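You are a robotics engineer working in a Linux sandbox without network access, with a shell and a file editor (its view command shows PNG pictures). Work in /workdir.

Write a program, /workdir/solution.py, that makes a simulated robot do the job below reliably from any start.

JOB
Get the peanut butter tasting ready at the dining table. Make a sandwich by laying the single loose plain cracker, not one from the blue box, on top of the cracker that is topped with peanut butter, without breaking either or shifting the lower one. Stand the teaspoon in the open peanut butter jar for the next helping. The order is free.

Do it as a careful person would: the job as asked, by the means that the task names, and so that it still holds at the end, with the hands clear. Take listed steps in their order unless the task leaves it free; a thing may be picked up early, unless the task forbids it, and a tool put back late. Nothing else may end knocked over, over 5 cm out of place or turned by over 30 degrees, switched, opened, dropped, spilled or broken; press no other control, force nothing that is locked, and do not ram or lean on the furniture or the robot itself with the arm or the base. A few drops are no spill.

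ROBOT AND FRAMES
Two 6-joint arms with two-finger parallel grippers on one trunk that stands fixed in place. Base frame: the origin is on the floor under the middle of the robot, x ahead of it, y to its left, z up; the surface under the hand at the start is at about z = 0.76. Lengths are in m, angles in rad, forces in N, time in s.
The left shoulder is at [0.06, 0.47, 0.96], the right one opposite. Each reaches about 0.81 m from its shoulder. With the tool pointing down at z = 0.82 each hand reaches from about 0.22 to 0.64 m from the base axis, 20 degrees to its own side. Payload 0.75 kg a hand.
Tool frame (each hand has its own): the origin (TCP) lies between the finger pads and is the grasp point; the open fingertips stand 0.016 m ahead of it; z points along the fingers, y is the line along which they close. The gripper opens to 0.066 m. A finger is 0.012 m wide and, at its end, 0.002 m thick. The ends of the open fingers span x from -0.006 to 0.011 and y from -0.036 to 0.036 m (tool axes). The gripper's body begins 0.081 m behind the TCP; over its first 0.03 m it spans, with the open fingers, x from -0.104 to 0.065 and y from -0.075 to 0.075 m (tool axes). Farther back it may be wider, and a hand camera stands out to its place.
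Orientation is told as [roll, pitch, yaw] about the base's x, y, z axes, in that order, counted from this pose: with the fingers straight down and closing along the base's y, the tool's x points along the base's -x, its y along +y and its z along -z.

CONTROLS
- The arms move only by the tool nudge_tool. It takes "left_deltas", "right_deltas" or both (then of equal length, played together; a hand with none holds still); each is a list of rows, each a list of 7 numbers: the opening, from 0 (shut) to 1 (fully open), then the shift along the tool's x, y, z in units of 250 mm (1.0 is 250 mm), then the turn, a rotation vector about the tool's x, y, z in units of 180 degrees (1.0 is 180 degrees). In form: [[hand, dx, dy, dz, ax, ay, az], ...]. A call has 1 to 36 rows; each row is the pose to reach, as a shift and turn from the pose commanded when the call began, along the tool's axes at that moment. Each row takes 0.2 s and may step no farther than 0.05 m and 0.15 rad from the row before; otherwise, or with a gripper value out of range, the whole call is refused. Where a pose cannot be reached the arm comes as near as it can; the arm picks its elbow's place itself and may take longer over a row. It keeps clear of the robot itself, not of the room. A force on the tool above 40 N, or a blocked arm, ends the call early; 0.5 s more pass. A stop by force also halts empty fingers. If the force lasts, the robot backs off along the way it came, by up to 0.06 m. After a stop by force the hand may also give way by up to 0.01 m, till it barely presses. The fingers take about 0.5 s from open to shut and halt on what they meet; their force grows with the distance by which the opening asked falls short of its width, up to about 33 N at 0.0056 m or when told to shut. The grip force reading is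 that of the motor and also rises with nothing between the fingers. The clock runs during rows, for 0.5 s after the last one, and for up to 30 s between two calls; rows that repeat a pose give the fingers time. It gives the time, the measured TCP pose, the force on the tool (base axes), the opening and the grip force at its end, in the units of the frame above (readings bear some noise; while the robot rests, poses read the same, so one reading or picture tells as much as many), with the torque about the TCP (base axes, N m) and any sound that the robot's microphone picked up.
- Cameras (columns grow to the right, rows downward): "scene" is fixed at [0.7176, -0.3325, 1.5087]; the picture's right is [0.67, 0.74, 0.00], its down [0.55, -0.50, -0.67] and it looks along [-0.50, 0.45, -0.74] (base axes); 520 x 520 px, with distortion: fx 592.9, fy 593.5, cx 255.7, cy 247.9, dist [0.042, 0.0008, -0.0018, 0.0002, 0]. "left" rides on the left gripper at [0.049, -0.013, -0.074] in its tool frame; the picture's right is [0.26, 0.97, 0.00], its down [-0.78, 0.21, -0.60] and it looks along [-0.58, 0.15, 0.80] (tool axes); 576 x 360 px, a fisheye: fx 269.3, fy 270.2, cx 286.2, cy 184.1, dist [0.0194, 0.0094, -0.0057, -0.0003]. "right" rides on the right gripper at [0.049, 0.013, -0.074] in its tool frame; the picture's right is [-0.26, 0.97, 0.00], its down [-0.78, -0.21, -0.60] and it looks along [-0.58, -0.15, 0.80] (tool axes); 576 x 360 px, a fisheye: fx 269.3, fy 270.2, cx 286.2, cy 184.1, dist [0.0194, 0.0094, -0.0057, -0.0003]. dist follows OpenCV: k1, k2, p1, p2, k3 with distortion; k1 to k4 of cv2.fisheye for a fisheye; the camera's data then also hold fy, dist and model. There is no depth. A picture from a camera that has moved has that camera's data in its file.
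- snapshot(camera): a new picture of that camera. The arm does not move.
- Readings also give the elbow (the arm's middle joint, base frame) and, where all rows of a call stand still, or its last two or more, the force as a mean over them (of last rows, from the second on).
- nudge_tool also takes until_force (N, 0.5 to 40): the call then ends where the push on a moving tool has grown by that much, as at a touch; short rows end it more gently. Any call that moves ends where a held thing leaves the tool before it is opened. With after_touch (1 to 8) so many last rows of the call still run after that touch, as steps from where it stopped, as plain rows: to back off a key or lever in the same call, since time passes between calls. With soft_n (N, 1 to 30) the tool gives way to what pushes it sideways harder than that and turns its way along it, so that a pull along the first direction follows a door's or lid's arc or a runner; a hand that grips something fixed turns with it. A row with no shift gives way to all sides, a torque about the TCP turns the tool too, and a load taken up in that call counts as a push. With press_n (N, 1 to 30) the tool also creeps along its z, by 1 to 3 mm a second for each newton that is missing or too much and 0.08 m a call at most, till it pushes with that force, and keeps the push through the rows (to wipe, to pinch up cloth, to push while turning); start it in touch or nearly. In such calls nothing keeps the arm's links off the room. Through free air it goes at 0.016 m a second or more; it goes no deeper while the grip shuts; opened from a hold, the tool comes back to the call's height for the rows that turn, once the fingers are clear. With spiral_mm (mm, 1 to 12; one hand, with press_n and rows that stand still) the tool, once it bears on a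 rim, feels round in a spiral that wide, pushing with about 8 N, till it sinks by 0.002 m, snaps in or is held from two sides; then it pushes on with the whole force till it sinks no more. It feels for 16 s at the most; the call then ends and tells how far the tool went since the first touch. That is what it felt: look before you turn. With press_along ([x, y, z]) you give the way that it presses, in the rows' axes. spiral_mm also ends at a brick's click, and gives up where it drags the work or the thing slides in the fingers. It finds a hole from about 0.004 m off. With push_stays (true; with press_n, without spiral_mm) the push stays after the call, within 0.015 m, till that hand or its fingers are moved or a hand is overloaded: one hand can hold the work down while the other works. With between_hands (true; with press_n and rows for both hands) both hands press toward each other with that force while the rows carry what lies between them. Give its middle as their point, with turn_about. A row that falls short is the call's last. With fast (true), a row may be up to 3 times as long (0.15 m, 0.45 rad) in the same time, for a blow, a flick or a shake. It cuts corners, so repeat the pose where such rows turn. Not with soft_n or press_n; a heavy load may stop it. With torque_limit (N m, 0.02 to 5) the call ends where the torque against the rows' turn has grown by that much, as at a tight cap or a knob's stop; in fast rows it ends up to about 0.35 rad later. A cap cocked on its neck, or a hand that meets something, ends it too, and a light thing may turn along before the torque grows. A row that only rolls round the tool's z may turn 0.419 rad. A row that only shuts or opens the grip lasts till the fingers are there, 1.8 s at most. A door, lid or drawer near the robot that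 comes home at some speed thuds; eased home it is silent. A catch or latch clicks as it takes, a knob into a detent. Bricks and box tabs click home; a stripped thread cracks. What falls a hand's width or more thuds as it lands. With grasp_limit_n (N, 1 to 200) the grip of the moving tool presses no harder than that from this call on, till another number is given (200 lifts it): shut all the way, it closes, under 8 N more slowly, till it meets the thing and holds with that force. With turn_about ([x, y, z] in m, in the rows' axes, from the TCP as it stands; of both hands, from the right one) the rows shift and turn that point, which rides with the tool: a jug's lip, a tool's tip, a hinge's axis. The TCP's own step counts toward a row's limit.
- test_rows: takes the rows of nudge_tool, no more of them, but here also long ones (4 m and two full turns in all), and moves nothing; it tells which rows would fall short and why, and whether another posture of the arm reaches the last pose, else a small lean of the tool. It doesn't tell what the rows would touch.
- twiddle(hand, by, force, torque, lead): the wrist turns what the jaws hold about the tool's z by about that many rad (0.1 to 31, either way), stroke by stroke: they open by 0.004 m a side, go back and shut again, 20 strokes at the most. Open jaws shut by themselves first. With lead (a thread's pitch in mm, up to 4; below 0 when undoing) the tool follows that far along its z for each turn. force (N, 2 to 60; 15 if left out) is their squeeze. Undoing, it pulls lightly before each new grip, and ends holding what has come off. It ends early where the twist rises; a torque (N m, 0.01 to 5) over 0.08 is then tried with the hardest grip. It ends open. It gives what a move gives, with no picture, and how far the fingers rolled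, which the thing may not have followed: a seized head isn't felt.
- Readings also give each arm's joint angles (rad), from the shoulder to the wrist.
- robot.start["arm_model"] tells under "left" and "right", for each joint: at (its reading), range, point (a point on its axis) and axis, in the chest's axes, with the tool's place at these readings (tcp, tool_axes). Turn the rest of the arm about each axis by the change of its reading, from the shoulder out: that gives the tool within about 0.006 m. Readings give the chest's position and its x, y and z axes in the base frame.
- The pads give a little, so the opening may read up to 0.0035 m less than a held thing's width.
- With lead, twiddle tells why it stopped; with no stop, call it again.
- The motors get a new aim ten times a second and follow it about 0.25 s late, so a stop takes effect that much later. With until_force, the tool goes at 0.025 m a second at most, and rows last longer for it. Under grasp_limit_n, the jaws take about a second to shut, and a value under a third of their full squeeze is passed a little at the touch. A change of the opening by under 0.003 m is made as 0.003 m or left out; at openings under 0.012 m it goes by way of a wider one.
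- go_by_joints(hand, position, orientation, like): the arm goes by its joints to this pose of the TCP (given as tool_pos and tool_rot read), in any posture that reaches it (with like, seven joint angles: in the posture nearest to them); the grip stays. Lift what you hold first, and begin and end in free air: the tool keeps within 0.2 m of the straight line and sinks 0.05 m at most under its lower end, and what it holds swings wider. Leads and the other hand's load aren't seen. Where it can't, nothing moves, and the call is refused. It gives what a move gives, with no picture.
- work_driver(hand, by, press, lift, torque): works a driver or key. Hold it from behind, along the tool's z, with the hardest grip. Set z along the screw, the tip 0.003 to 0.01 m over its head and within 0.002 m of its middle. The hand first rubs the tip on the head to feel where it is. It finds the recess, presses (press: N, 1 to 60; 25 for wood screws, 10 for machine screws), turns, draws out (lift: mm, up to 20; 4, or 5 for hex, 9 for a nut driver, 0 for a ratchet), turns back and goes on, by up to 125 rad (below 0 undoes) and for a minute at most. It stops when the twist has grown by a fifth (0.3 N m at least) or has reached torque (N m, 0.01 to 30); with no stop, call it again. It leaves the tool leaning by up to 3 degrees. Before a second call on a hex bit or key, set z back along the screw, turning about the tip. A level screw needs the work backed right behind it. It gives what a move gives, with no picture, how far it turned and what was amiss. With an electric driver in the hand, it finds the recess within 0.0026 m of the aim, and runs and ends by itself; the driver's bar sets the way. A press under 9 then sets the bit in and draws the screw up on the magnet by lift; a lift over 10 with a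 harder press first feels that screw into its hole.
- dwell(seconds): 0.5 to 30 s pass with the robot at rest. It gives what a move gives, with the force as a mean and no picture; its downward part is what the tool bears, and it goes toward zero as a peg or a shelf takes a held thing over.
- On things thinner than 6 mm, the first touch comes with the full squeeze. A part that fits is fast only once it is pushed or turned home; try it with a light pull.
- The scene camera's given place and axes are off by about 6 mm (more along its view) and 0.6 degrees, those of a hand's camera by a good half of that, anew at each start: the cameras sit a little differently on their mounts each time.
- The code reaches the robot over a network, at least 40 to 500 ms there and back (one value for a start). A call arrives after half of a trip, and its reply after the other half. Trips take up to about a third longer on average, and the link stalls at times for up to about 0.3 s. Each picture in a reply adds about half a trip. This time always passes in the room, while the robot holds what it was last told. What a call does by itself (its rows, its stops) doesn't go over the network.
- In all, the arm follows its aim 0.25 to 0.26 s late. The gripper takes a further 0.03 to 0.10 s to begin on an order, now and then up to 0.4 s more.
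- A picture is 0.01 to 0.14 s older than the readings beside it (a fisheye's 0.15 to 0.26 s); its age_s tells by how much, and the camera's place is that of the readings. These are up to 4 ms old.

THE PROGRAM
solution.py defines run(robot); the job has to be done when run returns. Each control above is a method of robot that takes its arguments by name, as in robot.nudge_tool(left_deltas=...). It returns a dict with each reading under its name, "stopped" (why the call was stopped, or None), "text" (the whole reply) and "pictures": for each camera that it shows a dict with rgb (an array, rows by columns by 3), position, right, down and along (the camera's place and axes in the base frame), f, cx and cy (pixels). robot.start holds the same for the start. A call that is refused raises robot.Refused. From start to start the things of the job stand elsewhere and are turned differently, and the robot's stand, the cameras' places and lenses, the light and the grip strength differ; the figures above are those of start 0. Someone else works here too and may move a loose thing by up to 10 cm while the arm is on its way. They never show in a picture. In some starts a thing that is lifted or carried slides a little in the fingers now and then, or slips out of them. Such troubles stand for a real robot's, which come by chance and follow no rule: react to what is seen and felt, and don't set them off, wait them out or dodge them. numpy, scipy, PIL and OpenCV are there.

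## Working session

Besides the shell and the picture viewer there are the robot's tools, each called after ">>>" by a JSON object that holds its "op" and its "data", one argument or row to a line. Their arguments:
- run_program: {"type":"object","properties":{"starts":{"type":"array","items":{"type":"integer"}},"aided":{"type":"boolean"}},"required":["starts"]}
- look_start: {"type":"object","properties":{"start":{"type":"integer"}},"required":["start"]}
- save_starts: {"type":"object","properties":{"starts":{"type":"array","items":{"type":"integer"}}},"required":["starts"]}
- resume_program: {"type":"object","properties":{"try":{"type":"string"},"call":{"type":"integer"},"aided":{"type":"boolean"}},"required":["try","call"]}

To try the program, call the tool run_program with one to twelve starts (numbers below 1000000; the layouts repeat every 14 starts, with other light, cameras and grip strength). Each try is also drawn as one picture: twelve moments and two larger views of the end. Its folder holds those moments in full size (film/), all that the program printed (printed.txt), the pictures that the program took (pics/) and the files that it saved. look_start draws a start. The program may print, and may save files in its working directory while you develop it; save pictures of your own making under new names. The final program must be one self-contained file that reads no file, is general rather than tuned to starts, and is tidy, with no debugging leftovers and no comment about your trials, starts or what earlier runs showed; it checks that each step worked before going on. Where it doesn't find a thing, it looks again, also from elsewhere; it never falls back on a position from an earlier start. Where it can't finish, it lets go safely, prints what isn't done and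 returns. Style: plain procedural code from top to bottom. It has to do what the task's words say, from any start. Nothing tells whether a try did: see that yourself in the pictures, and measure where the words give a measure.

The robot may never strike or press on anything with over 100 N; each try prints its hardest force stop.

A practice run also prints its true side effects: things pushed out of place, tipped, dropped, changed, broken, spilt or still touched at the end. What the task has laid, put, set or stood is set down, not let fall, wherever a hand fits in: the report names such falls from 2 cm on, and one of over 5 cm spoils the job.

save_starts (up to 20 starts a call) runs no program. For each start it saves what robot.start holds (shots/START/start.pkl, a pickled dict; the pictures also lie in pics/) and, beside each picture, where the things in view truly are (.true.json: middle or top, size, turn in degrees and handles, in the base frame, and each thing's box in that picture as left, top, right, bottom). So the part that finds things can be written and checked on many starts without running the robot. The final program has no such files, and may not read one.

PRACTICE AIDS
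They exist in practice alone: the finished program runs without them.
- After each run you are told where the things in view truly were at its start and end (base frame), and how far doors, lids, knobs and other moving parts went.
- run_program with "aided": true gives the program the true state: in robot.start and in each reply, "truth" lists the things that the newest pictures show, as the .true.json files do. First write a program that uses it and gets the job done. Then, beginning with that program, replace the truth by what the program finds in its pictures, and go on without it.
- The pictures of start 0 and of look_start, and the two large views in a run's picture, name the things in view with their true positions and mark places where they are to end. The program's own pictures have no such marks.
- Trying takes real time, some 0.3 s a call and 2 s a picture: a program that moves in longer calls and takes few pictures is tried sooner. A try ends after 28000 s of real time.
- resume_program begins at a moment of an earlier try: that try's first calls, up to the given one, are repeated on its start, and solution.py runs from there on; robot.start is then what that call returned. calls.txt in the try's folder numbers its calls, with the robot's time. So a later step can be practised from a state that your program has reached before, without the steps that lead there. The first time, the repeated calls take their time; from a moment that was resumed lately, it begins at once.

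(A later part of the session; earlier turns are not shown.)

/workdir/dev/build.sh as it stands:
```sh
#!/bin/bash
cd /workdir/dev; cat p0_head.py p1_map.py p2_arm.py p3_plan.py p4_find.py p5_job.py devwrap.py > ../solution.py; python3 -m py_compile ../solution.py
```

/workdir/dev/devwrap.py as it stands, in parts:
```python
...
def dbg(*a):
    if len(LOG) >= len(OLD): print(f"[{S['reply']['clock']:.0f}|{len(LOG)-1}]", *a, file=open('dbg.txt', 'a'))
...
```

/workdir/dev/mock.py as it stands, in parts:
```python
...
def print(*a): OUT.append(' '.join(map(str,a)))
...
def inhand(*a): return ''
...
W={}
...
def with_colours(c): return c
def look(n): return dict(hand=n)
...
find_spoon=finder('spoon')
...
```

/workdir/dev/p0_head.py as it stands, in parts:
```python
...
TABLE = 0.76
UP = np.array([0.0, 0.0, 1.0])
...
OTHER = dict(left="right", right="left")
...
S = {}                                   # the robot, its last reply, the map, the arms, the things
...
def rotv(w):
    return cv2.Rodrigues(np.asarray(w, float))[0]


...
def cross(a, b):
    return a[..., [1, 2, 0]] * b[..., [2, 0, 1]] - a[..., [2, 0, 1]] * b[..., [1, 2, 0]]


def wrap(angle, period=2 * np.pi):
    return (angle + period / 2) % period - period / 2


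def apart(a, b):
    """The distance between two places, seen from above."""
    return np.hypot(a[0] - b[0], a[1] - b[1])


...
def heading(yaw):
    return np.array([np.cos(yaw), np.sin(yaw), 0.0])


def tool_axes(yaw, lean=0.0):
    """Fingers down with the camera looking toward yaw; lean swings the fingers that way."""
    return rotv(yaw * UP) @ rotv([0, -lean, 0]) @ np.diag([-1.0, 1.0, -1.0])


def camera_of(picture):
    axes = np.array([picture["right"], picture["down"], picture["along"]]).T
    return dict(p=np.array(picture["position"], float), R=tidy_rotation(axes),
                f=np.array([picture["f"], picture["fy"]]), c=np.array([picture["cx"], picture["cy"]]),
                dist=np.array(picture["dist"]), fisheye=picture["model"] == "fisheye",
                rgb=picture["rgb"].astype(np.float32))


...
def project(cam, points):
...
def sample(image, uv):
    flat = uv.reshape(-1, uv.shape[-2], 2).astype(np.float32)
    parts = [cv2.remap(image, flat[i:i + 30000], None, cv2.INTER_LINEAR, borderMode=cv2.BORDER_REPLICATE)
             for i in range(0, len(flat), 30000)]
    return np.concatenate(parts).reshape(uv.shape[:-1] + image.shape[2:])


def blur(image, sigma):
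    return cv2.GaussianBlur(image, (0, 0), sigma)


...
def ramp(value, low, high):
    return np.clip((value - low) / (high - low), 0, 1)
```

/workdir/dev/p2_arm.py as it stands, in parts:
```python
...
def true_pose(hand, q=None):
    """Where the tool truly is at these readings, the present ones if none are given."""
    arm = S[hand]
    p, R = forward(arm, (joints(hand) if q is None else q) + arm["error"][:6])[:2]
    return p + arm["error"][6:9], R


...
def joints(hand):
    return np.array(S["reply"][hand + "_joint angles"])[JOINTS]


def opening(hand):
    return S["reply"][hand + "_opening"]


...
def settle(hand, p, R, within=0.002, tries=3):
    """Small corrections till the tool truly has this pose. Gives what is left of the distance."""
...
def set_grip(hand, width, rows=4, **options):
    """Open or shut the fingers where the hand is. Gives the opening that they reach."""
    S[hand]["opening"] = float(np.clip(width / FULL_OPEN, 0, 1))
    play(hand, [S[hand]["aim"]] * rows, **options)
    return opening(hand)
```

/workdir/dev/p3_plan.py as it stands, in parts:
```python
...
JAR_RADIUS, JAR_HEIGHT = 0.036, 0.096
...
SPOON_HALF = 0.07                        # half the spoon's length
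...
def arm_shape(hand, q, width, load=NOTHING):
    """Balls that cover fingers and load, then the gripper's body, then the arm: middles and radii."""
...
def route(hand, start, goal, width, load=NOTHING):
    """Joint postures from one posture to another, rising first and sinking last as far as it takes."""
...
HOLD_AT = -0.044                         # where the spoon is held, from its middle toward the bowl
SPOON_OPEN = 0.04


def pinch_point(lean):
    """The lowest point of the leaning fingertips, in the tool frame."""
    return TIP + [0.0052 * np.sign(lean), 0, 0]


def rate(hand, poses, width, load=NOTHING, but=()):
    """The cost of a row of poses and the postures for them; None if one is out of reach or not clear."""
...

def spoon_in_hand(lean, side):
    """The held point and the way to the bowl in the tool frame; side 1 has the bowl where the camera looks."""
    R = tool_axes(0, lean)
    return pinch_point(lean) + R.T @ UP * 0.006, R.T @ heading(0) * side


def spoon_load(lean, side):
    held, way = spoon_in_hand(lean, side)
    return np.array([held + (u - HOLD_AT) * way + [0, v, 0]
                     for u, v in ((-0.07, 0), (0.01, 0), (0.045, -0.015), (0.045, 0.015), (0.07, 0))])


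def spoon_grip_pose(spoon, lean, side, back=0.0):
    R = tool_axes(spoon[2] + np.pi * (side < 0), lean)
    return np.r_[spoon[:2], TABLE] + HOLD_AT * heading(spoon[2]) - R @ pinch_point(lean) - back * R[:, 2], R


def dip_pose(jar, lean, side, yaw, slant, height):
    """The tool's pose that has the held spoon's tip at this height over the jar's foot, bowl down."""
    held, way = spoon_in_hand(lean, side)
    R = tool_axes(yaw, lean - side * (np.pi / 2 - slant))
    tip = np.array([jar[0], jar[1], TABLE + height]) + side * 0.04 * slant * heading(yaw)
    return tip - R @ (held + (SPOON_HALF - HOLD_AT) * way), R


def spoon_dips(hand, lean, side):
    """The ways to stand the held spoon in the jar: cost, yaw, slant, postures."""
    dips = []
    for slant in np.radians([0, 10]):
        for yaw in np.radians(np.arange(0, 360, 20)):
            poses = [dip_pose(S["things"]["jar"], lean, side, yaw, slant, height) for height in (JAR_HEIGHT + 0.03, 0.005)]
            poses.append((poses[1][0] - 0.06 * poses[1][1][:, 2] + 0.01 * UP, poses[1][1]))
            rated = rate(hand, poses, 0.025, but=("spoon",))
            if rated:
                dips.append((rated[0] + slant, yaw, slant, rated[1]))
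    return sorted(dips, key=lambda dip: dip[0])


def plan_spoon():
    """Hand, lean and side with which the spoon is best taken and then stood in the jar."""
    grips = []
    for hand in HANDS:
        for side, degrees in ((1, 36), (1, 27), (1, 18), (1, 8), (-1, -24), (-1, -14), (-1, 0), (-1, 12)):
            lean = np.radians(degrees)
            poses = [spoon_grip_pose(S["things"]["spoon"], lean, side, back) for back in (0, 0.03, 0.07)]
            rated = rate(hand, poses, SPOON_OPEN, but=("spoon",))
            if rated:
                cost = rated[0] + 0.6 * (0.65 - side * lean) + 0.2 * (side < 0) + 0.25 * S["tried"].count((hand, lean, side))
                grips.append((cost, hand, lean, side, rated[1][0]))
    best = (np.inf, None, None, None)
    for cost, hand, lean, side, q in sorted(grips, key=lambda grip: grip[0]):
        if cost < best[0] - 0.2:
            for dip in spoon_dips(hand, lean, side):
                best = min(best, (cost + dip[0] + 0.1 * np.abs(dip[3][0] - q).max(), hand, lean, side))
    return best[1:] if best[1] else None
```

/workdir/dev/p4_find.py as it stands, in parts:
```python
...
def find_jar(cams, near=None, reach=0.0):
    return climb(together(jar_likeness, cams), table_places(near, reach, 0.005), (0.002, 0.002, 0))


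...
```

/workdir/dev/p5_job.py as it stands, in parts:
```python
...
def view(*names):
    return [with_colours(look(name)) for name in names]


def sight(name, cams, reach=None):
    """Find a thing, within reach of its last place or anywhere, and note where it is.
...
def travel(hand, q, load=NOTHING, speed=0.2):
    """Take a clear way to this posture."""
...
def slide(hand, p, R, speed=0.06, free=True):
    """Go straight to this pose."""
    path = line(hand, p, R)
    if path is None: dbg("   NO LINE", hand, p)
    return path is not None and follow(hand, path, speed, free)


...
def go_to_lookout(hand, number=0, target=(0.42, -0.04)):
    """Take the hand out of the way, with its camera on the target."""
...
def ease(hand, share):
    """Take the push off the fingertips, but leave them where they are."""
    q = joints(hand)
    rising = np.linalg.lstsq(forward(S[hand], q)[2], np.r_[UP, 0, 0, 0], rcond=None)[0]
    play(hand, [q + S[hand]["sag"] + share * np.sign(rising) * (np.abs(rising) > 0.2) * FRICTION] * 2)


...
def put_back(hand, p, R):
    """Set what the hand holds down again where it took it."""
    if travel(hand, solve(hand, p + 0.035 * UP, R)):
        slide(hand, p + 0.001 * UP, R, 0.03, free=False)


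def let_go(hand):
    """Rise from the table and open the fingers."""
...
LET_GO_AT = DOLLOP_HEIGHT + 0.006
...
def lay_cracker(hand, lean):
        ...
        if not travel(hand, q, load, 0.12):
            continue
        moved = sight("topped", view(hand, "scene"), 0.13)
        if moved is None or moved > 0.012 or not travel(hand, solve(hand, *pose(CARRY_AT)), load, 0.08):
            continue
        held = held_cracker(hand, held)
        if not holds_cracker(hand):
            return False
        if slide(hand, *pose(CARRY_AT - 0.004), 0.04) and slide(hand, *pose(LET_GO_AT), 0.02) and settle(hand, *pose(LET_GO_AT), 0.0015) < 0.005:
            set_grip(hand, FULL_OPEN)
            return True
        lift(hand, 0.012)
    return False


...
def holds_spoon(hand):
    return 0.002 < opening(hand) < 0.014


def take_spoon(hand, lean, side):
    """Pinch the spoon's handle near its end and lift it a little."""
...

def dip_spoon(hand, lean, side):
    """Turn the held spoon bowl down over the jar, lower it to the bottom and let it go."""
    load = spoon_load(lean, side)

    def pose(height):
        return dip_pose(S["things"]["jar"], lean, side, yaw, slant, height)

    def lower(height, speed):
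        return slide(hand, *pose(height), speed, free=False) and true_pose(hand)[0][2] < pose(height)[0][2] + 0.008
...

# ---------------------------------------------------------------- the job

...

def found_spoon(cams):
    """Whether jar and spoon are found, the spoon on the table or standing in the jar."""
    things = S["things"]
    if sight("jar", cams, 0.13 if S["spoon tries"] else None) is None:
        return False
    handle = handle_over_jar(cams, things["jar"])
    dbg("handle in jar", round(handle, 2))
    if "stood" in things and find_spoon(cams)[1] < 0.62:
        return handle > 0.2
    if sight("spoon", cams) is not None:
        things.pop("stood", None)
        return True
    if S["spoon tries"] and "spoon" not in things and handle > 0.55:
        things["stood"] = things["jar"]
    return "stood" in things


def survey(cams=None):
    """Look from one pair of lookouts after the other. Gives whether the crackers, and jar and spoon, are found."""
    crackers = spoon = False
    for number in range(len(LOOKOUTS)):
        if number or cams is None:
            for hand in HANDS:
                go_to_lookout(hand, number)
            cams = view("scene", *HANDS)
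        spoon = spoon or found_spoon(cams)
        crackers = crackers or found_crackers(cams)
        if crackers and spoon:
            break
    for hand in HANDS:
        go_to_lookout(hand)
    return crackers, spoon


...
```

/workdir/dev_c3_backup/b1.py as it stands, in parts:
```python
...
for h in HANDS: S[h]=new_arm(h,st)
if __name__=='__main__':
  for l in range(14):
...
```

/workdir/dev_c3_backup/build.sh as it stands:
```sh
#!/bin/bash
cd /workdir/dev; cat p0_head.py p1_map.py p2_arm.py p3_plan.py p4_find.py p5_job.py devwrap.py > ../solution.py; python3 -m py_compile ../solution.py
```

```bash
cd /workdir && cat dev/mock.py
```

```text
# kinematic mock with mocked perception: exercises the logic and the planner
import sys,glob,pickle,json,traceback,multiprocessing as mp
src=open(sys.argv[4]).read() if len(sys.argv)>4 else ''.join(open(f'/workdir/dev/{f}.py').read() for f in ('p0_head','p1_map','p2_arm','p3_plan','p4_find','p5_job'))
exec(src); cv2.setNumThreads(1); np.set_printoptions(precision=3,suppress=True,linewidth=200)
OUT=[]
def dbg(*a):
    if str(a[0]).strip().split()[0] in ('PLAN','NO','DIP','STOP','EV'): OUT.append(' '.join(str(x) for x in a).replace('np.float64','').strip())
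def print(*a): OUT.append(' '.join(map(str,a)))
def tr(*a): pass
def terr(*a): return ''
def inhand(*a): return ''
FRICTION=FRICTION*0; FIRST_SAG=FIRST_SAG*0
W={}
def mount_of(h,p): return np.array([0.0486,0,-0.0738]),np.eye(3)
def hand_camera(h,p): return dict(hand=h,located=True)
def camera_of(p): return dict(hand='scene')
def add_marks(m,c): return []
def make_map(c): return c,[]
def with_colours(c): return c
def look(n): return dict(hand=n)
def near_ok(p,near,reach): return near is None or np.abs(p[:2]-near[:2]).max()<reach+0.003
def finder(name):
    def f(cams,near=None,reach=0):
        p=W.get(name)
        ok=p is not None and near_ok(p,near,reach) and not (name=='topped' and W.get('plain') is not None and apart(W['plain'],p)<0.03) and not (name=='plain' and p[3]>0.004)
        return (p.copy(),0.9) if ok else (np.r_[0.3,0.3,np.zeros(4 if name=='plain' else 1)],0.3)
    return f
find_spoon=finder('spoon')
FINDERS={k:(finder(k),v[1]) for k,v in FINDERS.items()}
def plain_now():
    if W['held'] and W['held'][1]=='plain':
        p,R=true_pose(W['held'][0]); m=p+R@W['held'][2]; A=R@W['held'][3]; n=A[:,2]; t=cross(UP,n); t=t*np.arccos(np.clip(n[2],-1,1))/max(np.linalg.norm(t),1e-9)
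        B=rotv(t).T@A; return np.r_[m[:2],np.arctan2(B[1,0],B[0,0]),m[2]-TABLE,t[:2]]
    return W.get('plain')
def find_tilted(cam,near,reach,heights=None):
    p=plain_now(); return (p.copy(),0.8) if p is not None and near_ok(p,near,reach) else (np.zeros(6),0.3)
def shows_cracker(cam,pose): return 0.7*(W.get('plain') is not None and apart(W['plain'],pose)<0.004)
def fit_handle(cam,sp): p=W.get('spoon'); return (p.copy(),0.7) if p is not None and apart(p,sp)<0.01 else (sp.copy(),0.2)
def handle_over_jar(c,j): return 1.0*W['in']
def free_place(name,p):
    rad=dict(plain=0.037,topped=0.037,jar=0.036)
    pts=lambda n,p:[(p[:2],rad[n])] if n!='spoon' else [(p[:2]+u*heading(p[2])[:2],0.012) for u in (-.06,-.03,0,.03,.055)]
    return 0.25<p[0]<0.62 and p[1]>W['wall']+0.05 and all(apart(a,b)>ra+rb for n in ('plain','topped','jar','spoon') if n!=name and W.get(n) is not None for a,ra in pts(name,p) for b,rb in pts(n,W[n]))
def drop_plain(p):
    t=W['topped']; d=apart(p,t); p=p.copy(); w=(p[:2]-t[:2])/max(d,1e-6); ax=np.array([-w[1],w[0]])
    p[3:]=np.r_[0.016,0.16*ax] if d<0.006 else np.r_[0.014,0.4*ax] if d<0.016 else np.r_[0.011,0.42*ax] if d<0.04 else np.zeros(3)
    if d>0.016 and d<0.04: p[2]=np.arctan2(w[1],w[0]); p[:2]=t[:2]+w*max(d,0.028)
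    W['plain']=p
class Robot:
    Refused=ValueError
    def __init__(s,start,rng): s.start=start; s.r=dict(start,stopped=None); s.rng=rng; s.cmd={}; s.calls=0; s.rows=0
    def snapshot(s,camera): return dict(pictures={camera:None})
    def nudge_tool(s,left_deltas=None,right_deltas=None,**kw):
        h='left' if left_deltas else 'right'; rows=np.array(left_deltas or right_deltas); arm=S[h]; s.calls+=1; s.rows+=len(rows); s.r=dict(s.r,stopped=None); rng=s.rng
        assert 1<=len(rows)<=36 and (rows[:,0]>=0).all() and (rows[:,0]<=1).all()
        q=np.array(s.r[h+'_joint angles'])[JOINTS]; p0,R0=s.cmd.get(h) or forward(arm,q)[:2]; pp,Rp=p0,R0
        for row in rows:
            p,R=p0+R0@row[1:4]*0.25,R0@rotv(row[4:]*np.pi)
            assert np.linalg.norm(p-pp)<0.05 and np.linalg.norm(vrot(Rp.T@R))<0.15,('step',np.linalg.norm(p-pp),np.linalg.norm(vrot(Rp.T@R))); step=np.linalg.norm(p-pp); pp,Rp=p,R; s.cmd[h]=(p,R)
            p=p+UP*max(0,TABLE-min((p+R@pinch_point(k))[2] for k in (-1,1)))
            for _ in range(4):
                a,B,J,_=forward(arm,q); q=q+np.linalg.solve(J.T@J+1e-8*np.eye(6),J.T@np.r_[p-a,vrot(R@B.T)])
            j=np.zeros(7); j[JOINTS]=q; s.r[h+'_joint angles']=j; S['reply']=s.r; tip=p+R@TIP; held=W['held'] and W['held'][0]==h
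            for name in list(W['move']):
                if W.get(name) is not None and apart(tip,W[name])<0.11 and tip[2]<TABLE+(0.3 if name=='jar' else 0.1) and (name in('plain','spoon') or held):
                    for _ in range(50):
                        a=rng.uniform(0,6.3); new=W[name].copy(); new[:2]+=rng.uniform(0.03,0.1)*heading(a)[:2]
                        if free_place(name,new) and not (name=='plain' and new[3]>0): W[name]=new; dbg('EV moved',name,new[:2]); break
                    W['move'].remove(name)
            if row[0]==0 and not held and s.r[h+'_opening']>0.001:
                s.r[h+'_opening']=0.0
                if W.get('plain') is not None and np.linalg.norm(tip-cracker_frame(W['plain'])[0])<0.012:
                    m,A=cracker_frame(W.pop('plain')); W['held']=(h,'plain',R.T@(m-p),R.T@A); s.r[h+'_opening']=0.053
                elif W.get('spoon') is not None and apart(tip,W['spoon'])<0.06 and tip[2]<TABLE+0.01: W.pop('spoon'); W['held']=(h,'spoon'); s.r[h+'_opening']=0.0075
            elif row[0]>0: s.r[h+'_opening']=row[0]*FULL_OPEN
            slip=held and row[0]==0 and rng.random()<W['slip']*step
            if held and (row[0]>0 or slip):
                if W['held'][1]=='plain': pl=plain_now(); pl[:2]+=rng.normal(0,0.003,2); drop_plain(pl); dbg('EV','slip' if slip else 'let go',W['plain'][:2]-W['topped'][:2])
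                elif apart(tip,W['jar'])<0.025: W['in']=True
                else:
                    for k in range(99):
                        W['spoon']=np.r_[tip[:2]+rng.normal(0,0.03+0.001*k,2),rng.uniform(0,6.3)]
                        if free_place('spoon',W['spoon']): break
                    dbg('EV spoon down',W['spoon'])
                W['held']=None
                if slip: s.r['stopped']='left'; s.r[h+'_opening']=0.0; s.cmd[h]=forward(arm,q)[:2]; break
        return s.r
def one(n):
    OUT.clear(); W.clear(); rng=np.random.default_rng(n); d=f'/workdir/shots/{n%42}'; th={}
    for c in ('left','right','scene'): th.update({t['name']:t for t in json.load(open(f'{d}/pics/000_{c}.true.json'))['things']})
    for k,v in dict(plain='plain cracker',topped='topped cracker',spoon='teaspoon',jar='peanut butter jar').items(): W[k]=np.r_[th[v]['centre'][:2],np.radians(th[v]['yaw']),np.zeros(3*(k=='plain'))]
    hard=float(sys.argv[3]); W.update({'held':None,'in':False,'move':[k for k in ('plain','topped','jar','spoon') if rng.random()<hard],'slip':2*hard,'wall':th['browning dial']['centre'][1] if 'browning dial' in th else -0.457})
    rb=Robot(pickle.load(open(d+'/start.pkl','rb')),rng)
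    try: run(rb); ok=W['in'] and W.get('plain') is not None and apart(W['plain'],W['topped'])<0.016 and not any('Not done' in o for o in OUT)
    except Exception: OUT.append(traceback.format_exc()[-700:]); ok=False
    return n,ok,rb.calls,rb.rows,list(OUT),{k:W.get(k) for k in ('plain','topped','jar','spoon')}
import builtins
with mp.Pool(2) as P: res=P.map(one,range(int(sys.argv[1]),int(sys.argv[2])),1)
pickle.dump(res,open('/tmp/mock.pkl','wb'))
for n,ok,calls,rows,out,w in res:
    if not ok:
        short=[o for k,o in enumerate(out) if o not in out[:k]]; builtins.print(n,'FAIL',w,'\n    '+' | '.join(short)[-900:])
builtins.print(sum(r[1] for r in res),'/',len(res),'calls',np.mean([r[2] for r in res]),'rows',np.mean([r[3] for r in res]),'NO',sum(o.startswith('NO') for r in res for o in r[4]))
```

```bash
cd /workdir/dev && cat > d1.py <<'E'
import pickle,glob,re,cv2,numpy as np
exec(open('p0_head.py').read())
D=[]
for d in sorted(glob.glob('/workdir/runs/02[0-9]_*')):
    try: t=open(d+'/dbg.txt').read(); L=pickle.load(open(d+'/log.pkl','rb'))
    except Exception: continue
    for m in re.finditer(r'\|(\d+)\] DIP',t):
        i=int(m.group(1))+1
        while i<len(L) and L[i][0]!='snapshot': i+=1
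        if i+2>=len(L) or L[i+1][1].get('camera')!='scene': continue
        hand=L[i][1]['camera']
        bg=[k for k in range(int(m.group(1))-12) if L[k][0]=='snapshot' and L[k][1]['camera']=='scene'][-1]
        tr=[x for x in L[i+1][2]['truth']+L[i+2][2]['truth'] if x['name']=='teaspoon']
        print(d[-11:],i,hand,bg,'cam' in L[i][2],tr[:1])
        D.append((d,i,hand,bg))
pickle.dump(D,open('dips.pkl','wb'))
rows=[]
for d,i,hand,bg in D:
    L=pickle.load(open(d+'/log.pkl','rb')); c=[x for x in L[i+1][2]['truth']+L[i+2][2]['truth']+L[i-1][2]['truth'] if x['name']=='teaspoon'][0]['centre']; ims=[]
    for k in (i+1,i+2):
        pic=L[k][2]['pictures'][L[k][1]['camera']]; cam=camera_of(pic)
        if 'cam' in L[k][2]: cam.update(p=L[k][2]['cam']['p'],R=L[k][2]['cam']['R'])
        uv=project(cam,np.array(c)-[0,0,0.03]); ims.append(cv2.resize(cv2.getRectSubPix(pic['rgb'],(130,130),tuple(map(float,uv))),(260,260),interpolation=cv2.INTER_CUBIC))
    rows.append(np.hstack(ims))
while len(rows)%3: rows.append(rows[0]*0)
cv2.imwrite('/tmp/a.png',np.vstack([np.hstack(rows[i:i+3]) for i in range(0,len(rows),3)])[...,::-1])
E
python3 d1.py | cut -c1-330
```

```text
/020_start2 69 left 47 False [{'name': 'teaspoon', 'centre': [0.432, 0.116, 0.958], 'size': [0.14, 0.029, 0.014], 'yaw': -159.0, 'tilt': 80, 'foot_top_z': [0.888, 1.028], 'handles': [[0.435, 0.117, 0.977]]}]
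/020_start3 55 left 34 False [{'name': 'teaspoon', 'centre': [0.386, 0.104, 0.96], 'size': [0.14, 0.029, 0.014], 'yaw': -109.0, 'tilt': 91, 'foot_top_z': [0.89, 1.03], 'handles': [[0.386, 0.105, 0.979]]}]
/020_start4 79 left 58 False [{'name': 'teaspoon', 'centre': [0.374, -0.037, 0.956], 'size': [0.14, 0.029, 0.014], 'yaw': -164.0, 'tilt': 91, 'foot_top_z': [0.886, 1.026], 'handles': [[0.374, -0.037, 0.976]]}]
/020_start5 59 left 36 False [{'name': 'teaspoon', 'centre': [0.38, -0.028, 0.96], 'size': [0.14, 0.029, 0.014], 'yaw': -172.0, 'tilt': 91, 'foot_top_z': [0.89, 1.03], 'handles': [[0.38, -0.028, 0.98]]}]
/020_start6 57 right 35 False [{'name': 'teaspoon', 'centre': [0.332, -0.083, 0.966], 'size': [0.14, 0.029, 0.014], 'yaw': -29.0, 'tilt': 81, 'foot_top_z': [0.895, 1.037], 'handles': [[0.329, -0.081, 0.985]]}]
/020_start7 78 left 60 False [{'name': 'teaspoon', 'centre': [0.435, 0.021, 0.968], 'size': [0.14, 0.029, 0.014], 'yaw': -177.0, 'tilt': 80, 'foot_top_z': [0.898, 1.039], 'handles': [[0.439, 0.021, 0.987]]}]
/020_start9 80 left 60 False [{'name': 'teaspoon', 'centre': [0.487, 0.05, 0.96], 'size': [0.14, 0.029, 0.014], 'yaw': -47.0, 'tilt': 90, 'foot_top_z': [0.89, 1.03], 'handles': [[0.487, 0.05, 0.98]]}]
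022_start10 112 right 92 False [{'name': 'teaspoon', 'centre': [0.358, 0.145, 0.954], 'size': [0.14, 0.029, 0.014], 'yaw': 86.0, 'tilt': 93, 'foot_top_z': [0.884, 1.024], 'handles': [[0.358, 0.144, 0.973]]}]
/023_start4 73 right 50 True [{'name': 'teaspoon', 'centre': [0.368, -0.025, 0.966], 'size': [0.14, 0.029, 0.014], 'yaw': 115.0, 'tilt': 110, 'foot_top_z': [0.898, 1.034], 'handles': [[0.371, -0.031, 0.985]]}]
```

View /tmp/a.png

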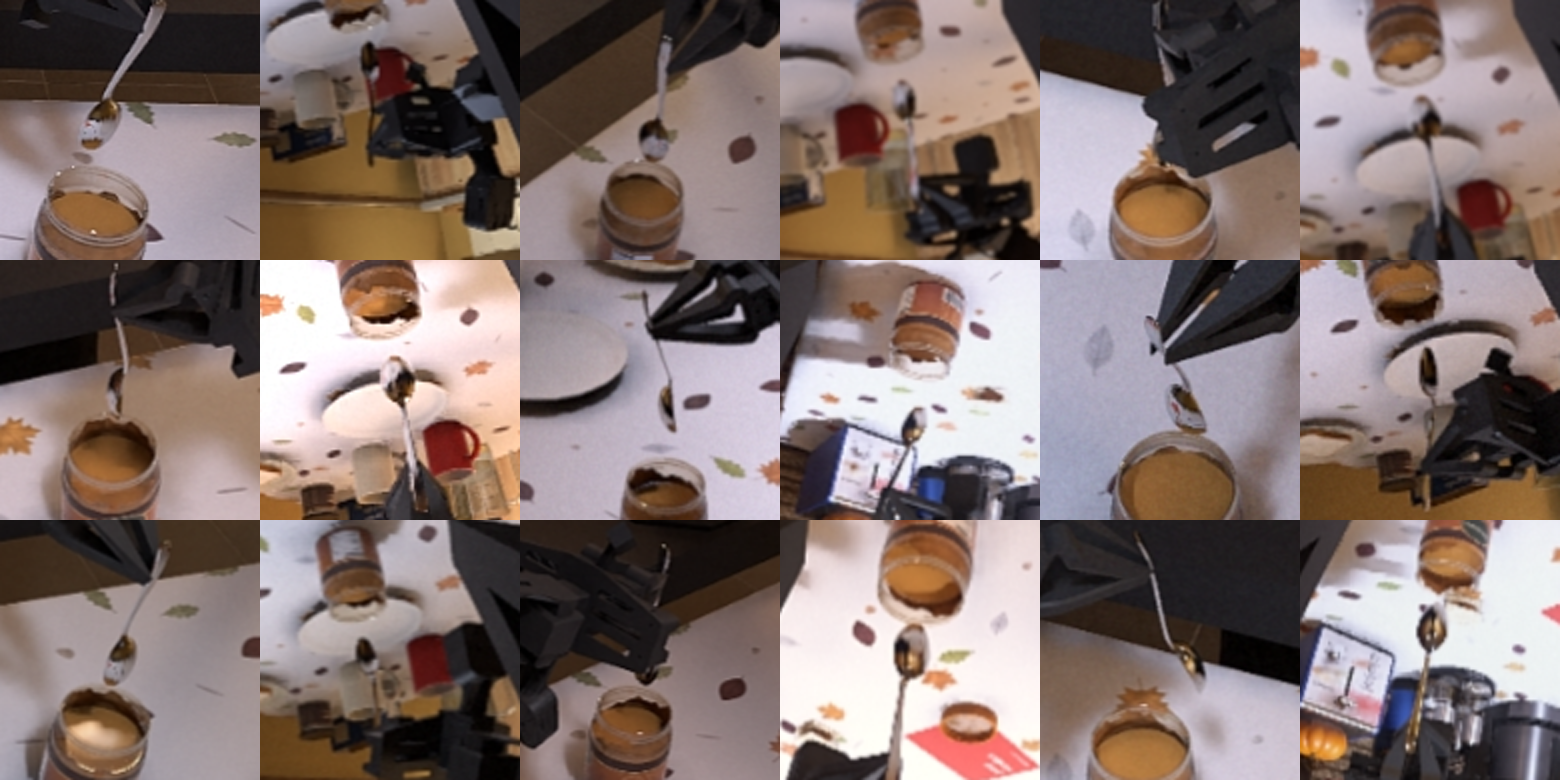

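```bash
cd /workdir/dev && cp -r /workdir/dev /workdir/dev_c5_backup 2>/dev/null; rm -rf /workdir/dev_c5_backup/*.pkl; cat > d2.py <<'E'
import pickle,glob,re,cv2,numpy as np,sys
for f in ('p0_head','p1_map','p2_arm','p3_plan','p4_find'): exec(open(f+'.py').read())
np.set_printoptions(precision=2,suppress=True,linewidth=200)
# along, height, half width, half thickness
SECTIONS = 0.001 * np.array([(-28, 1.5, 3, 1), (-20, 2.5, 3, 1), (-12, 3.5, 2.5, 1), (-4, 5, 2, 1), (4, 6, 2, 1), (12, 5.5, 2, 1),
                             (29, 1, 10, 3), (35, 0, 13, 4), (41, 0, 14, 4), (47, 0, 14, 4), (53, 0, 14, 4), (59, 0, 12, 3), (65, 0, 9, 2)])
def changed(cam, before):
    return dict(cam, change=np.log((blur(cam["rgb"], 0.6) + 25) / (blur(before["rgb"], 0.6) + 25)))
def stands_out(cam, points, aside, half):
    left, *across, right = (sample(cam["change"], project(cam, points + (k * half + 0.003 * int(k)) * aside)) for k in (-1, -0.6, 0, 0.6, 1))
    differs = np.minimum(*(np.linalg.norm(np.array(across) - side, axis=-1) for side in (left, right)))
    return np.tanh(3 * np.maximum(differs - np.linalg.norm(left - right, axis=-1), 0)).mean(0)
def shows_spoon(cam, middle, axes):
    points = middle + SECTIONS[:, :2] @ axes[:, ::2].T
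    aside = cross(axes[:, 0], middle - cam["p"]); aside /= np.linalg.norm(aside)
    half = np.linalg.norm(SECTIONS[:, 2:] * (aside @ axes[:, 1:]), axis=1, keepdims=True)
    shifts = 0.0015 * np.array([(i, 3 * j) for i in range(-4, 5) for j in (-1, 0, 1)])
    sc = stands_out(cam, points + (shifts @ [aside, axes[:, 0]])[:, None], aside, half).mean(1)
    return np.max(sc * (1 - np.sum(shifts ** 2, 1) / 0.015 ** 2))
if __name__=='__main__':
  ims=[]
  for d,i,hand,bg in pickle.load(open('dips.pkl','rb')):
    L=pickle.load(open(d+'/log.pkl','rb')); t=[x for x in L[i+1][2]['truth']+L[i+2][2]['truth']+L[i-1][2]['truth'] if x['name']=='teaspoon'][0]
    cam=changed(camera_of(L[i+1][2]['pictures']['scene']),camera_of(L[bg][2]['pictures']['scene']))
    # refine camera with the jar's true place
    c=with_colours(cam); j=[x for x in L[i+1][2]['truth'] if x['name']=='peanut butter jar'][0]['centre']; pj,s=find_jar([c],j,0.03)
    cam['p']=cam['p']+np.r_[j[:2]-pj[:2],0]
    dip=float(re.search(r'\|%d\] DIP \[ *([\d.]+)'%max(int(x) for x in re.findall(r'\|(\d+)\] DIP',open(d+'/dbg.txt').read()) if int(x)<i),open(d+'/dbg.txt').read()).group(1))
    side=int(re.findall(r'PLAN spoon .*, (-?1)\)',open(d+'/dbg.txt').read())[-1]); yaw=np.radians(dip)+np.pi*(side<0)
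    way=np.array(t['centre'])-t['handles'][0]; 
    tilt=np.radians(t['tilt']); A=rotv(yaw*UP)@rotv([0,tilt,0]); pin=t['centre']+HOLD_AT*A[:,0]
    ths=np.radians(np.arange(-50,51,2)); sc=[]
    for th in ths:
        B=A@rotv([0,th,0]); sc.append(shows_spoon(cam,pin-HOLD_AT*B[:,0],B))
    sc=np.array(sc); k=np.argmax(sc); far=np.abs(ths-ths[k])>0.2
    print(d[-11:],dip,side,'err',np.degrees(ths[k]).round(),sc[k].round(2),'second',sc[far].max().round(2),np.median(cam['change']).round(3))
    uv=project(cam,np.array(t['centre'])-[0,0,0.02]); im=cv2.resize(cv2.getRectSubPix(np.clip(128+100*cam['change'],0,255).astype(np.uint8),(100,100),tuple(map(float,uv))),(300,300),interpolation=cv2.INTER_CUBIC)
    for q in project(cam,t['centre']+SECTIONS[:,:2]@A[:,::2].T): cv2.circle(im,tuple(((q-uv)*3+149.5).astype(int).tolist()),1,(255,0,0),-1)
    ims.append(im)
  while len(ims)%5: ims.append(ims[0]*0)
  cv2.imwrite('/tmp/a.png',np.vstack([np.hstack(ims[i:i+5]) for i in range(0,len(ims),5)])[...,::-1])
E
python3 d2.py
```

```text
/020_start2 20.0 -1 err -2.0 0.68 second 0.25 -0.002
/020_start3 100.0 1 err -6.0 0.58 second 0.34 -0.002
/020_start4 60.0 1 err -14.0 0.21 second 0.19 0.001
/020_start5 60.0 1 err -2.0 0.81 second 0.16 -0.002
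/020_start6 320.0 1 err -4.0 0.57 second 0.18 -0.003
/020_start7 0.0 -1 err -2.0 0.53 second 0.39 -0.01
/020_start9 200.0 1 err -4.0 0.43 second 0.15 -0.003
022_start10 280.0 1 err -2.0 0.25 second 0.14 -0.004
/023_start4 300.0 1 err -2.0 0.67 second 0.15 -0.002
```

View /tmp/a.png

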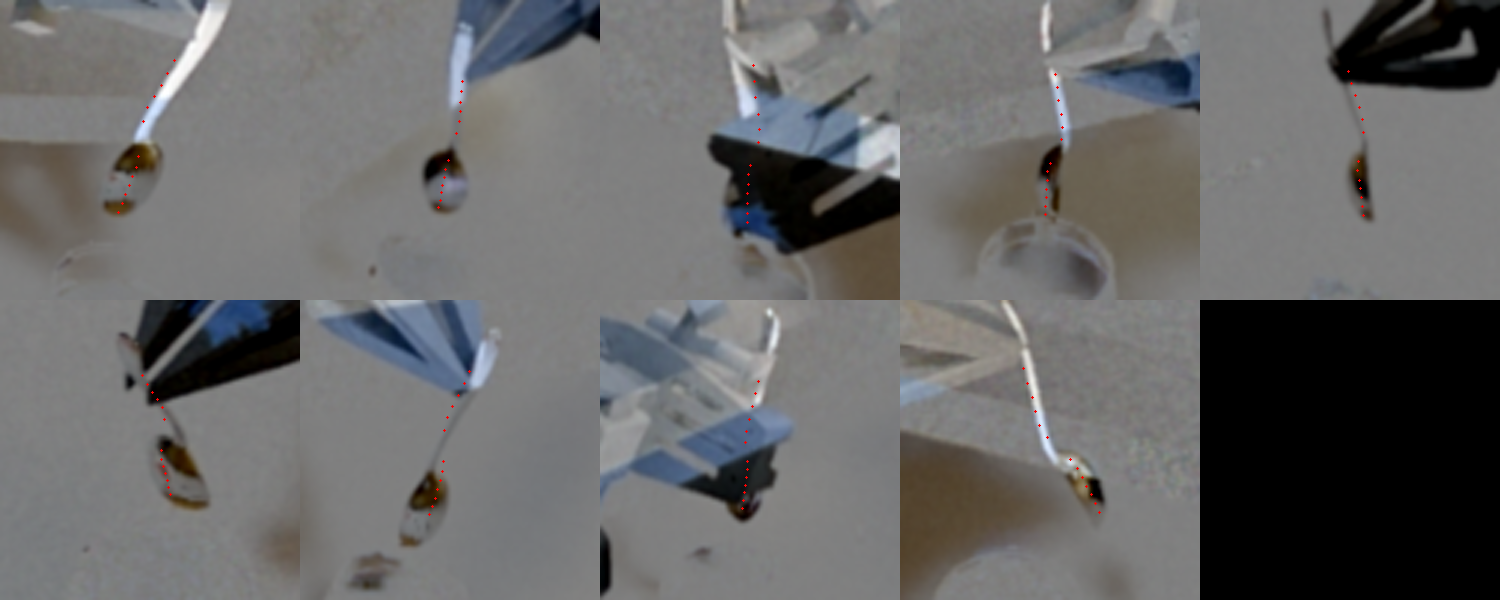

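```bash
cd /workdir/dev && python3 - <<'E'
import re
s=open('p3_plan.py').read()
a=s.index('def spoon_in_hand'); 
s=s[:a]+'''def spoon_in_hand(lean, side):
    """The spoon's middle and axes in the tool frame; side 1 has the bowl where the camera looks."""
    R = tool_axes(0, lean)
    axes = R.T @ rotv(np.pi * (side < 0) * UP)
    return pinch_point(lean) + R.T @ UP * 0.006 - HOLD_AT * axes[:, 0], axes


def pivoted(middle, axes, angle):
    """The spoon's middle and axes after it has swung bowl down about the pinch."""
    swung = axes @ rotv([0, angle, 0])
    return middle + HOLD_AT * (axes - swung)[:, 0], swung


def spoon_load(held):
    outline = np.array([(-0.07, 0, 0), (0.01, 0, 0), (0.045, -0.015, 0), (0.045, 0.015, 0), (0.07, 0, 0)])
    return np.concatenate([middle + outline @ axes.T for middle, axes in (held, pivoted(*held, 0.35))])


def spoon_grip_pose(spoon, lean, side, back=0.0):
    R = tool_axes(spoon[2] + np.pi * (side < 0), lean)
    return np.r_[spoon[:2], TABLE] + HOLD_AT * heading(spoon[2]) - R @ pinch_point(lean) - back * R[:, 2], R


def dip_pose(held, yaw, slant, height):
    """The tool's pose that has the held spoon's tip at this height over the jar's foot, bowl down."""
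    middle, axes = held
    R = rotv(yaw * UP) @ rotv([0, np.pi / 2 - slant, 0]) @ axes.T
    tip = np.r_[S["things"]["jar"][:2], TABLE + height] + 0.04 * slant * heading(yaw)
    return tip - R @ (middle + SPOON_HALF * axes[:, 0]), R


def hides(hand, q, point):
    """How far, from 0 to 1, the arm in this posture stands between the point and the scene camera."""
    points, radii = arm_shape(hand, q, 0.01)
    way = S["scene"]["p"] - point
    line_of_sight = point + np.outer(np.arange(0, 0.5, 0.02), way / np.linalg.norm(way))
    return 1 - ramp((cdist(line_of_sight, points) - radii).min(), 0.015, 0.04)


def spoon_dips(hand, held):
    """The ways to stand the held spoon in the jar: cost, yaw, slant, postures."""
    bowl = np.r_[S["things"]["jar"][:2], TABLE + HOVER_AT + 0.02]
    dips = []
    for slant in np.radians([0, 10]):
        for yaw in np.radians(np.arange(0, 360, 20)):
            poses = [dip_pose(held, yaw, slant, height) for height in (HOVER_AT, 0.005)]
            poses.append((poses[1][0] - 0.06 * poses[1][1][:, 2] + 0.01 * UP, poses[1][1]))
            rated = rate(hand, poses, 0.025, but=("spoon",))
            if rated:
                dips.append((rated[0] + slant + 0.25 * hides(hand, rated[1][0], bowl), yaw, slant, rated[1]))
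    return dips


'''+s[s.index('def plan_spoon'):]
s=s.replace("spoon_dips(hand, lean, side):\n                best","spoon_dips(hand, spoon_in_hand(lean, side)):\n                best")
s=s.replace("SPOON_OPEN = 0.04\n","HOVER_AT = JAR_HEIGHT + 0.03             # height of the spoon's tip before it goes into the jar\nSPOON_OPEN = 0.04\n")
open('p3_plan.py','w').write(s)

s=open('p4_find.py').read()
s=s[:s.index('def handle_over_jar')]+'''# The spoon mirrors whatever is round it. In the air it is found by how it changes the picture of a camera at rest.
# Its cross-sections: place along it, height over its middle, half width and half thickness.

SECTIONS = 0.001 * np.array([(-28, 1.5, 3, 1), (-20, 2.5, 3, 1), (-12, 3.5, 2.5, 1), (-4, 5, 2, 1), (4, 6, 2, 1),
                             (12, 5.5, 2, 1), (29, 1, 10, 3), (35, 0, 13, 4), (41, 0, 14, 4), (47, 0, 14, 4),
                             (53, 0, 14, 4), (59, 0, 12, 3), (65, 0, 9, 2)])


def with_change(cam, before):
    return dict(cam, change=np.log((blur(cam["rgb"], 0.6) + 25) / (blur(before["rgb"], 0.6) + 25)))


def sideways(cam, points, along):
    aside = cross(along, points - cam["p"])
    return aside / np.linalg.norm(aside, axis=-1, keepdims=True)


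def stands_out(cam, points, aside, half):
    """How much more the picture has changed at these points than on both sides of them."""
    left, *across, right = (sample(cam["change"], project(cam, points + way * aside))
                            for way in (-half - 0.003, -0.6 * half, 0, 0.6 * half, half + 0.003))
    differs = np.minimum(*(np.linalg.norm(np.array(across) - side, axis=-1) for side in (left, right)))
    return np.tanh(3 * np.maximum(differs - np.linalg.norm(left - right, axis=-1), 0)).mean(0)


def shows_spoon(cam, middle, axes):
    aside = sideways(cam, middle, axes[:, 0])
    half = np.linalg.norm(SECTIONS[:, 2:] * (aside @ axes[:, 1:]), axis=1, keepdims=True)
    shifts = 0.0015 * np.array([(i, 3 * j) for i in range(-4, 5) for j in (-1, 0, 1)])
    points = middle + SECTIONS[:, :2] @ axes[:, ::2].T + (shifts @ [aside, axes[:, 0]])[:, None]
    return np.max(stands_out(cam, points, aside, half).mean(1) * (1 - np.sum(shifts ** 2, 1) / 0.015 ** 2))


def find_pivot(cams, middle, axes):
    """The angle by which the held spoon has swung from this pose, and how well the pictures show it there."""
    angles = np.radians(np.arange(-60, 61, 2))
    scores = np.array([[shows_spoon(cam, *pivoted(middle, axes, angle)) for cam in cams] for angle in angles])
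    best = np.argmax(np.sum(scores ** 2, axis=1) * (1 - 0.2 * np.abs(angles)))
    dbg("pivot", round(np.degrees(angles[best])), scores[best] * 100, np.degrees(angles[scores.argmax(0)]), scores.max(0) * 100)
    return angles[best], np.linalg.norm(scores[best])


def handle_over_jar(cams, jar):
    """How well the pictures show a handle that sticks out of the jar, leaning on its rim."""
    way, radius, slant = np.array([(way, radius, slant) for way in np.radians(np.arange(0, 360, 5))
                                   for radius in (0.02, 0.0235, 0.027, 0.0305) for slant in (0.15, 0.3, 0.45)]).T[..., None]
    heights = np.linspace(0.104, 0.132, 8)
    out = radius + slant * (heights - JAR_HEIGHT)
    points = np.stack([jar[0] + out * np.cos(way), jar[1] + out * np.sin(way), TABLE + heights + 0 * out], -1)
    along = points[:, -1:] - points[:, :1]
    each = np.array([stands_out(cam, points, sideways(cam, points, along), 0.0035).mean(1) for cam in cams])
    dbg("handle in jar", each[:, np.argmax(each.sum(0))] * 100, each.max(1) * 100)
    return each.sum(0).max()


'''
open('p4_find.py','w').write(s)

s=open('p5_job.py').read()
a=s.index('def dip_spoon'); b=s.index('# ---------------------------------------------------------------- the job')
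s=s[:a]+'''def changes(hand, before):
    """New pictures of the scene camera and the other hand's, with what has changed since those before."""
    return [with_change(cam, old) for cam, old in zip(view("scene", OTHER[hand]), before)]


def dip_spoon(hand, held, before):
    """Turn the held spoon bowl down over the jar, lower it to the bottom and let it go."""
    def pose(height):
        return dip_pose(held, yaw, slant, height)

    def lower(height, speed):
        return slide(hand, *pose(height), speed, free=False) and true_pose(hand)[0][2] < pose(height)[0][2] + 0.008

    def swing(cams):
        p, R = true_pose(hand)
        angle, score = find_pivot(cams, p + R @ held[0], R @ held[1])
        return angle if score > 0.4 else None

    failed = []
    for _ in range(7):
        load = spoon_load(held)
        dips = sorted(spoon_dips(hand, held), key=lambda dip: dip[0] + 0.1 * np.abs(dip[3][0] - joints(hand)).max()
                      + sum(0.3 * (abs(wrap(dip[1] - other)) < 0.4) for other in failed))
        dip = next((dip for dip in dips if route(hand, joints(hand), dip[3][0], opening(hand), load)), None)
        if dip is None or not holds_spoon(hand):
            return False
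        _, yaw, slant, postures = dip
        failed.append(yaw)
        dbg("DIP", np.degrees([yaw, slant]))
        if not travel(hand, postures[0], load, 0.15):
            continue
        look(hand)
        cams = changes(hand, before)
        moved, angle = sight("jar", cams, 0.13), swing(cams)
        dbg("inhand", inhand(hand, "spoon"))
        if moved is None or angle is None and len(failed) < 3:
            continue
        held = pivoted(*held, angle or 0.0)
        if moved > 0.012 or abs(angle or 0.0) > 0.15:
            failed.pop()
            continue
        if not (slide(hand, *pose(JAR_HEIGHT + 0.02)) and settle(hand, *pose(JAR_HEIGHT + 0.02), 0.003) < 0.008):
            continue
        if lower(JAR_HEIGHT - 0.012, 0.04) and lower(0.03, 0.05) and lower(0.007, 0.03) and holds_spoon(hand):
            if abs(swing(changes(hand, before)) or 0.0) < 0.4:
                dbg("inhand", inhand(hand, "spoon")); tr("teaspoon", "peanut butter jar")
                ease(hand, 0.0)
                set_grip(hand, 0.025)
                p, R = true_pose(hand)
                return slide(hand, p - 0.06 * R[:, 2] + 0.01 * UP, R)
        slide(hand, *pose(HOVER_AT))
    return False


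def stand_spoon():
    S["spoon tries"] += 1
    plan = plan_spoon()
    dbg("PLAN spoon", plan and (plan[0], round(np.degrees(plan[1])), plan[2]))
    if plan is None:
        return
    hand, lean, side = plan
    S["tried"].append(plan)
    go_to_lookout(OTHER[hand], 0, S["things"]["jar"])
    before = view("scene", OTHER[hand])
    if not take_spoon(hand, lean, side):
        let_go(hand)
        return
    spoon = S["things"].pop("spoon")
    if not dip_spoon(hand, spoon_in_hand(lean, side), before):
        if holds_spoon(hand):
            put_back(hand, *spoon_grip_pose(spoon, lean, side))
        let_go(hand)
    S["things"]["stood"] = S["things"]["jar"]
    go_to_lookout(hand)
    cams = changes(hand, before)
    sight("jar", cams, 0.13)
    if handle_over_jar(cams, S["things"]["jar"]) < 0.3:
        del S["things"]["stood"]


'''+s[b:]
a=s.index('def found_spoon'); b=s.index('def survey')
s=s[:a]+'''def found_spoon(cams):
    """Whether jar and spoon are found, the spoon on the table or standing in the jar."""
    if "stood" in S["things"] and find_spoon(cams)[1] < 0.62:
        return True
    S["things"].pop("stood", None)
    return sight("jar", cams, 0.13 if S["spoon tries"] else None) is not None and sight("spoon", cams) is not None


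'''+s[b:]
s=s.replace("settle(hand, *pose(LET_GO_AT), 0.0015) < 0.005","settle(hand, *pose(LET_GO_AT)) < 0.005")
open('p5_job.py','w').write(s)

s=open('mock.py').read()
s=s.replace("def handle_over_jar(","""def with_change(c,b): return c
def find_pivot(cams,middle,axes):
    if not W['held']: return 0.0,0.1
    a=W.pop('pivot',0.0); return a,0.7
def handle_over_jar(""")
s=s.replace("W['held']=(h,'spoon');","W['held']=(h,'spoon'); W['pivot']=rng.uniform(0,0.6)*(rng.random()<0.3);")
s=s.replace("elif apart(tip,W['jar'])<0.025:","elif apart(tip,W['jar'])<0.03:")
open('mock.py','w').write(s)
E
./build.sh && python3 mock.py 0 42 0 | tail -8 | cut -c1-600
```

```text
  File "<string>", line 1493, in run
  File "<string>", line 1402, in stand_spoon
  File "<string>", line 743, in plan_spoon
  File "<string>", line 725, in spoon_dips
  File "<string>", line 710, in hides
KeyError: 'p'

0 / 42 calls 23.976190476190474 rows 301.1904761904762 NO 0
```

```bash
cd /workdir/dev && sed -i "s/def camera_of(p): return dict(hand='scene')/def camera_of(p): return dict(hand='scene',p=np.array(p['position']) if p else S['scene']['p'])/" mock.py && ./build.sh && python3 mock.py 0 42 0 | tail -8 | cut -c1-700
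```

```text
42 / 42 calls 46.69047619047619 rows 575.9047619047619 NO 0
```

>>> {"op": "run_program", "data": {
  "starts": [4,8],
  "aided": true
}}

```text
start 4: the program ran to its end; ended at 258 s after 140 calls; force stops 0; side effects: none; picture: runs/024_start4/film.png
truly, at the start (base frame, m): plain cracker middle [0.293, -0.233, 0.762], turned 98.0 degrees; topped cracker middle [0.486, -0.231, 0.762], turned -156.0 degrees; teaspoon middle [0.361, 0.088, 0.767], turned 24.0 degrees; peanut butter jar middle [0.377, -0.039, 0.808], turned 167.0 degrees; mini pumpkin middle [0.39, -0.528, 0.957], turned -160.0 degrees; jar lid middle [0.599, -0.056, 0.77], turned 180.0 degrees; snack plate middle [0.565, 0.285, 0.77], turned 180.0 degrees; peanut butter dollop middle [0.485, -0.232, 0.769]; browning dial middle [0.37, -0.457, 0.809], turned to 100.0 degrees (shut 0.0, open 250.0)
truly, at the end (base frame, m): plain cracker middle [0.486, -0.233, 0.778], turned 111.0 degrees; topped cracker middle [0.486, -0.231, 0.762], turned -156.0 degrees; teaspoon middle [0.369, -0.028, 0.829], turned -49.0 degrees; peanut butter jar middle [0.377, -0.039, 0.808], turned 167.0 degrees; mini pumpkin middle [0.39, -0.528, 0.957], turned -160.0 degrees; browning dial middle [0.37, -0.457, 0.809], turned to 100.0 degrees (shut 0.0, open 250.0); silk flower bunch middle [0.374, -0.655, 1.049], turned 180.0 degrees; vase middle [0.38, -0.649, 0.976], turned 180.0 degrees; toaster lever middle [0.392, -0.578, 0.865], slid to -0.0 (shut 0.0, open 0.06); reheat button middle [0.443, -0.474, 0.813], slid to -0.0 (shut 0.0, open 0.002); cancel button middle [0.443, -0.474, 0.789], slid to -0.0 (shut 0.0, open 0.002); toaster middle [0.388, -0.601, 0.841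], turned 172.0 degrees; peanut butter dollop middle [0.485, -0.232, 0.769]; mug middle [0.54, 0.465, 0.807], turned -160.0 degrees
truly, parts that move: browning dial turns from 0 (shut) to 250 (open) degrees: 100 at the start, 100 to 100 on the way, 100 at the end; toaster lever slides from 0 (shut) to 60 (open) mm: -0 at the start, -0 to -0 on the way, -0 at the end; cancel button slides from 0 (shut) to 2 (open) mm: -0 at the start, -0 to -0 on the way, -0 at the end; reheat button slides from 0 (shut) to 2 (open) mm: -0 at the start, -0 to -0 on the way, -0 at the end; frozen button slides from 0 (shut) to 2 (open) mm: -0 at the start, -0 to -0 on the way, -0 at the end

start 8: the program ran to its end; ended at 671 s after 310 calls; force stops 0; side effects: spilled 11 ml or g; something was spilt; picture: runs/024_start8/film.png
truly, at the start (base frame, m): plain cracker middle [0.447, -0.013, 0.762], turned 102.0 degrees; topped cracker middle [0.524, -0.217, 0.762], turned -113.0 degrees; teaspoon middle [0.353, 0.013, 0.767], turned -76.0 degrees; peanut butter jar middle [0.329, 0.144, 0.808], turned -67.0 degrees; mini pumpkin middle [0.39, -0.528, 0.957], turned -160.0 degrees; peanut butter dollop middle [0.524, -0.218, 0.769]; browning dial middle [0.37, -0.457, 0.809], turned to 100.0 degrees (shut 0.0, open 250.0); frozen button middle [0.443, -0.474, 0.837], slid to -0.0 (shut 0.0, open 0.002)
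truly, at the end (base frame, m): plain cracker middle [0.526, -0.219, 0.778], turned 159.0 degrees; topped cracker middle [0.524, -0.217, 0.762], turned -113.0 degrees; teaspoon middle [0.349, 0.014, 0.767], turned -77.0 degrees; peanut butter jar middle [0.328, 0.145, 0.808], turned -67.0 degrees; mini pumpkin middle [0.39, -0.528, 0.957], turned -160.0 degrees; browning dial middle [0.37, -0.457, 0.809], turned to 100.0 degrees (shut 0.0, open 250.0); silk flower bunch middle [0.374, -0.655, 1.049], turned 180.0 degrees; frozen button middle [0.443, -0.474, 0.837], slid to -0.0 (shut 0.0, open 0.002); toaster lever middle [0.392, -0.578, 0.865], slid to -0.0 (shut 0.0, open 0.06); reheat button middle [0.443, -0.474, 0.813], slid to -0.0 (shut 0.0, open 0.002); cancel button middle [0.443, -0.474, 0.789], slid to -0.0 (shut 0.0, open 0.002); toaster middle [0.388, -0.601, 0.841], turned 172.0 degrees
truly, parts that move: browning dial turns from 0 (shut) to 250 (open) degrees: 100 at the start, 100 to 100 on the way, 100 at the end; frozen button slides from 0 (shut) to 2 (open) mm: -0 at the start, -0 to -0 on the way, -0 at the end; reheat button slides from 0 (shut) to 2 (open) mm: -0 at the start, -0 to -0 on the way, -0 at the end; toaster lever slides from 0 (shut) to 60 (open) mm: -0 at the start, -0 to -0 on the way, -0 at the end; cancel button slides from 0 (shut) to 2 (open) mm: -0 at the start, -0 to -0 on the way, -0 at the end
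Not done: the teaspoon is not seen standing in the jar.
```

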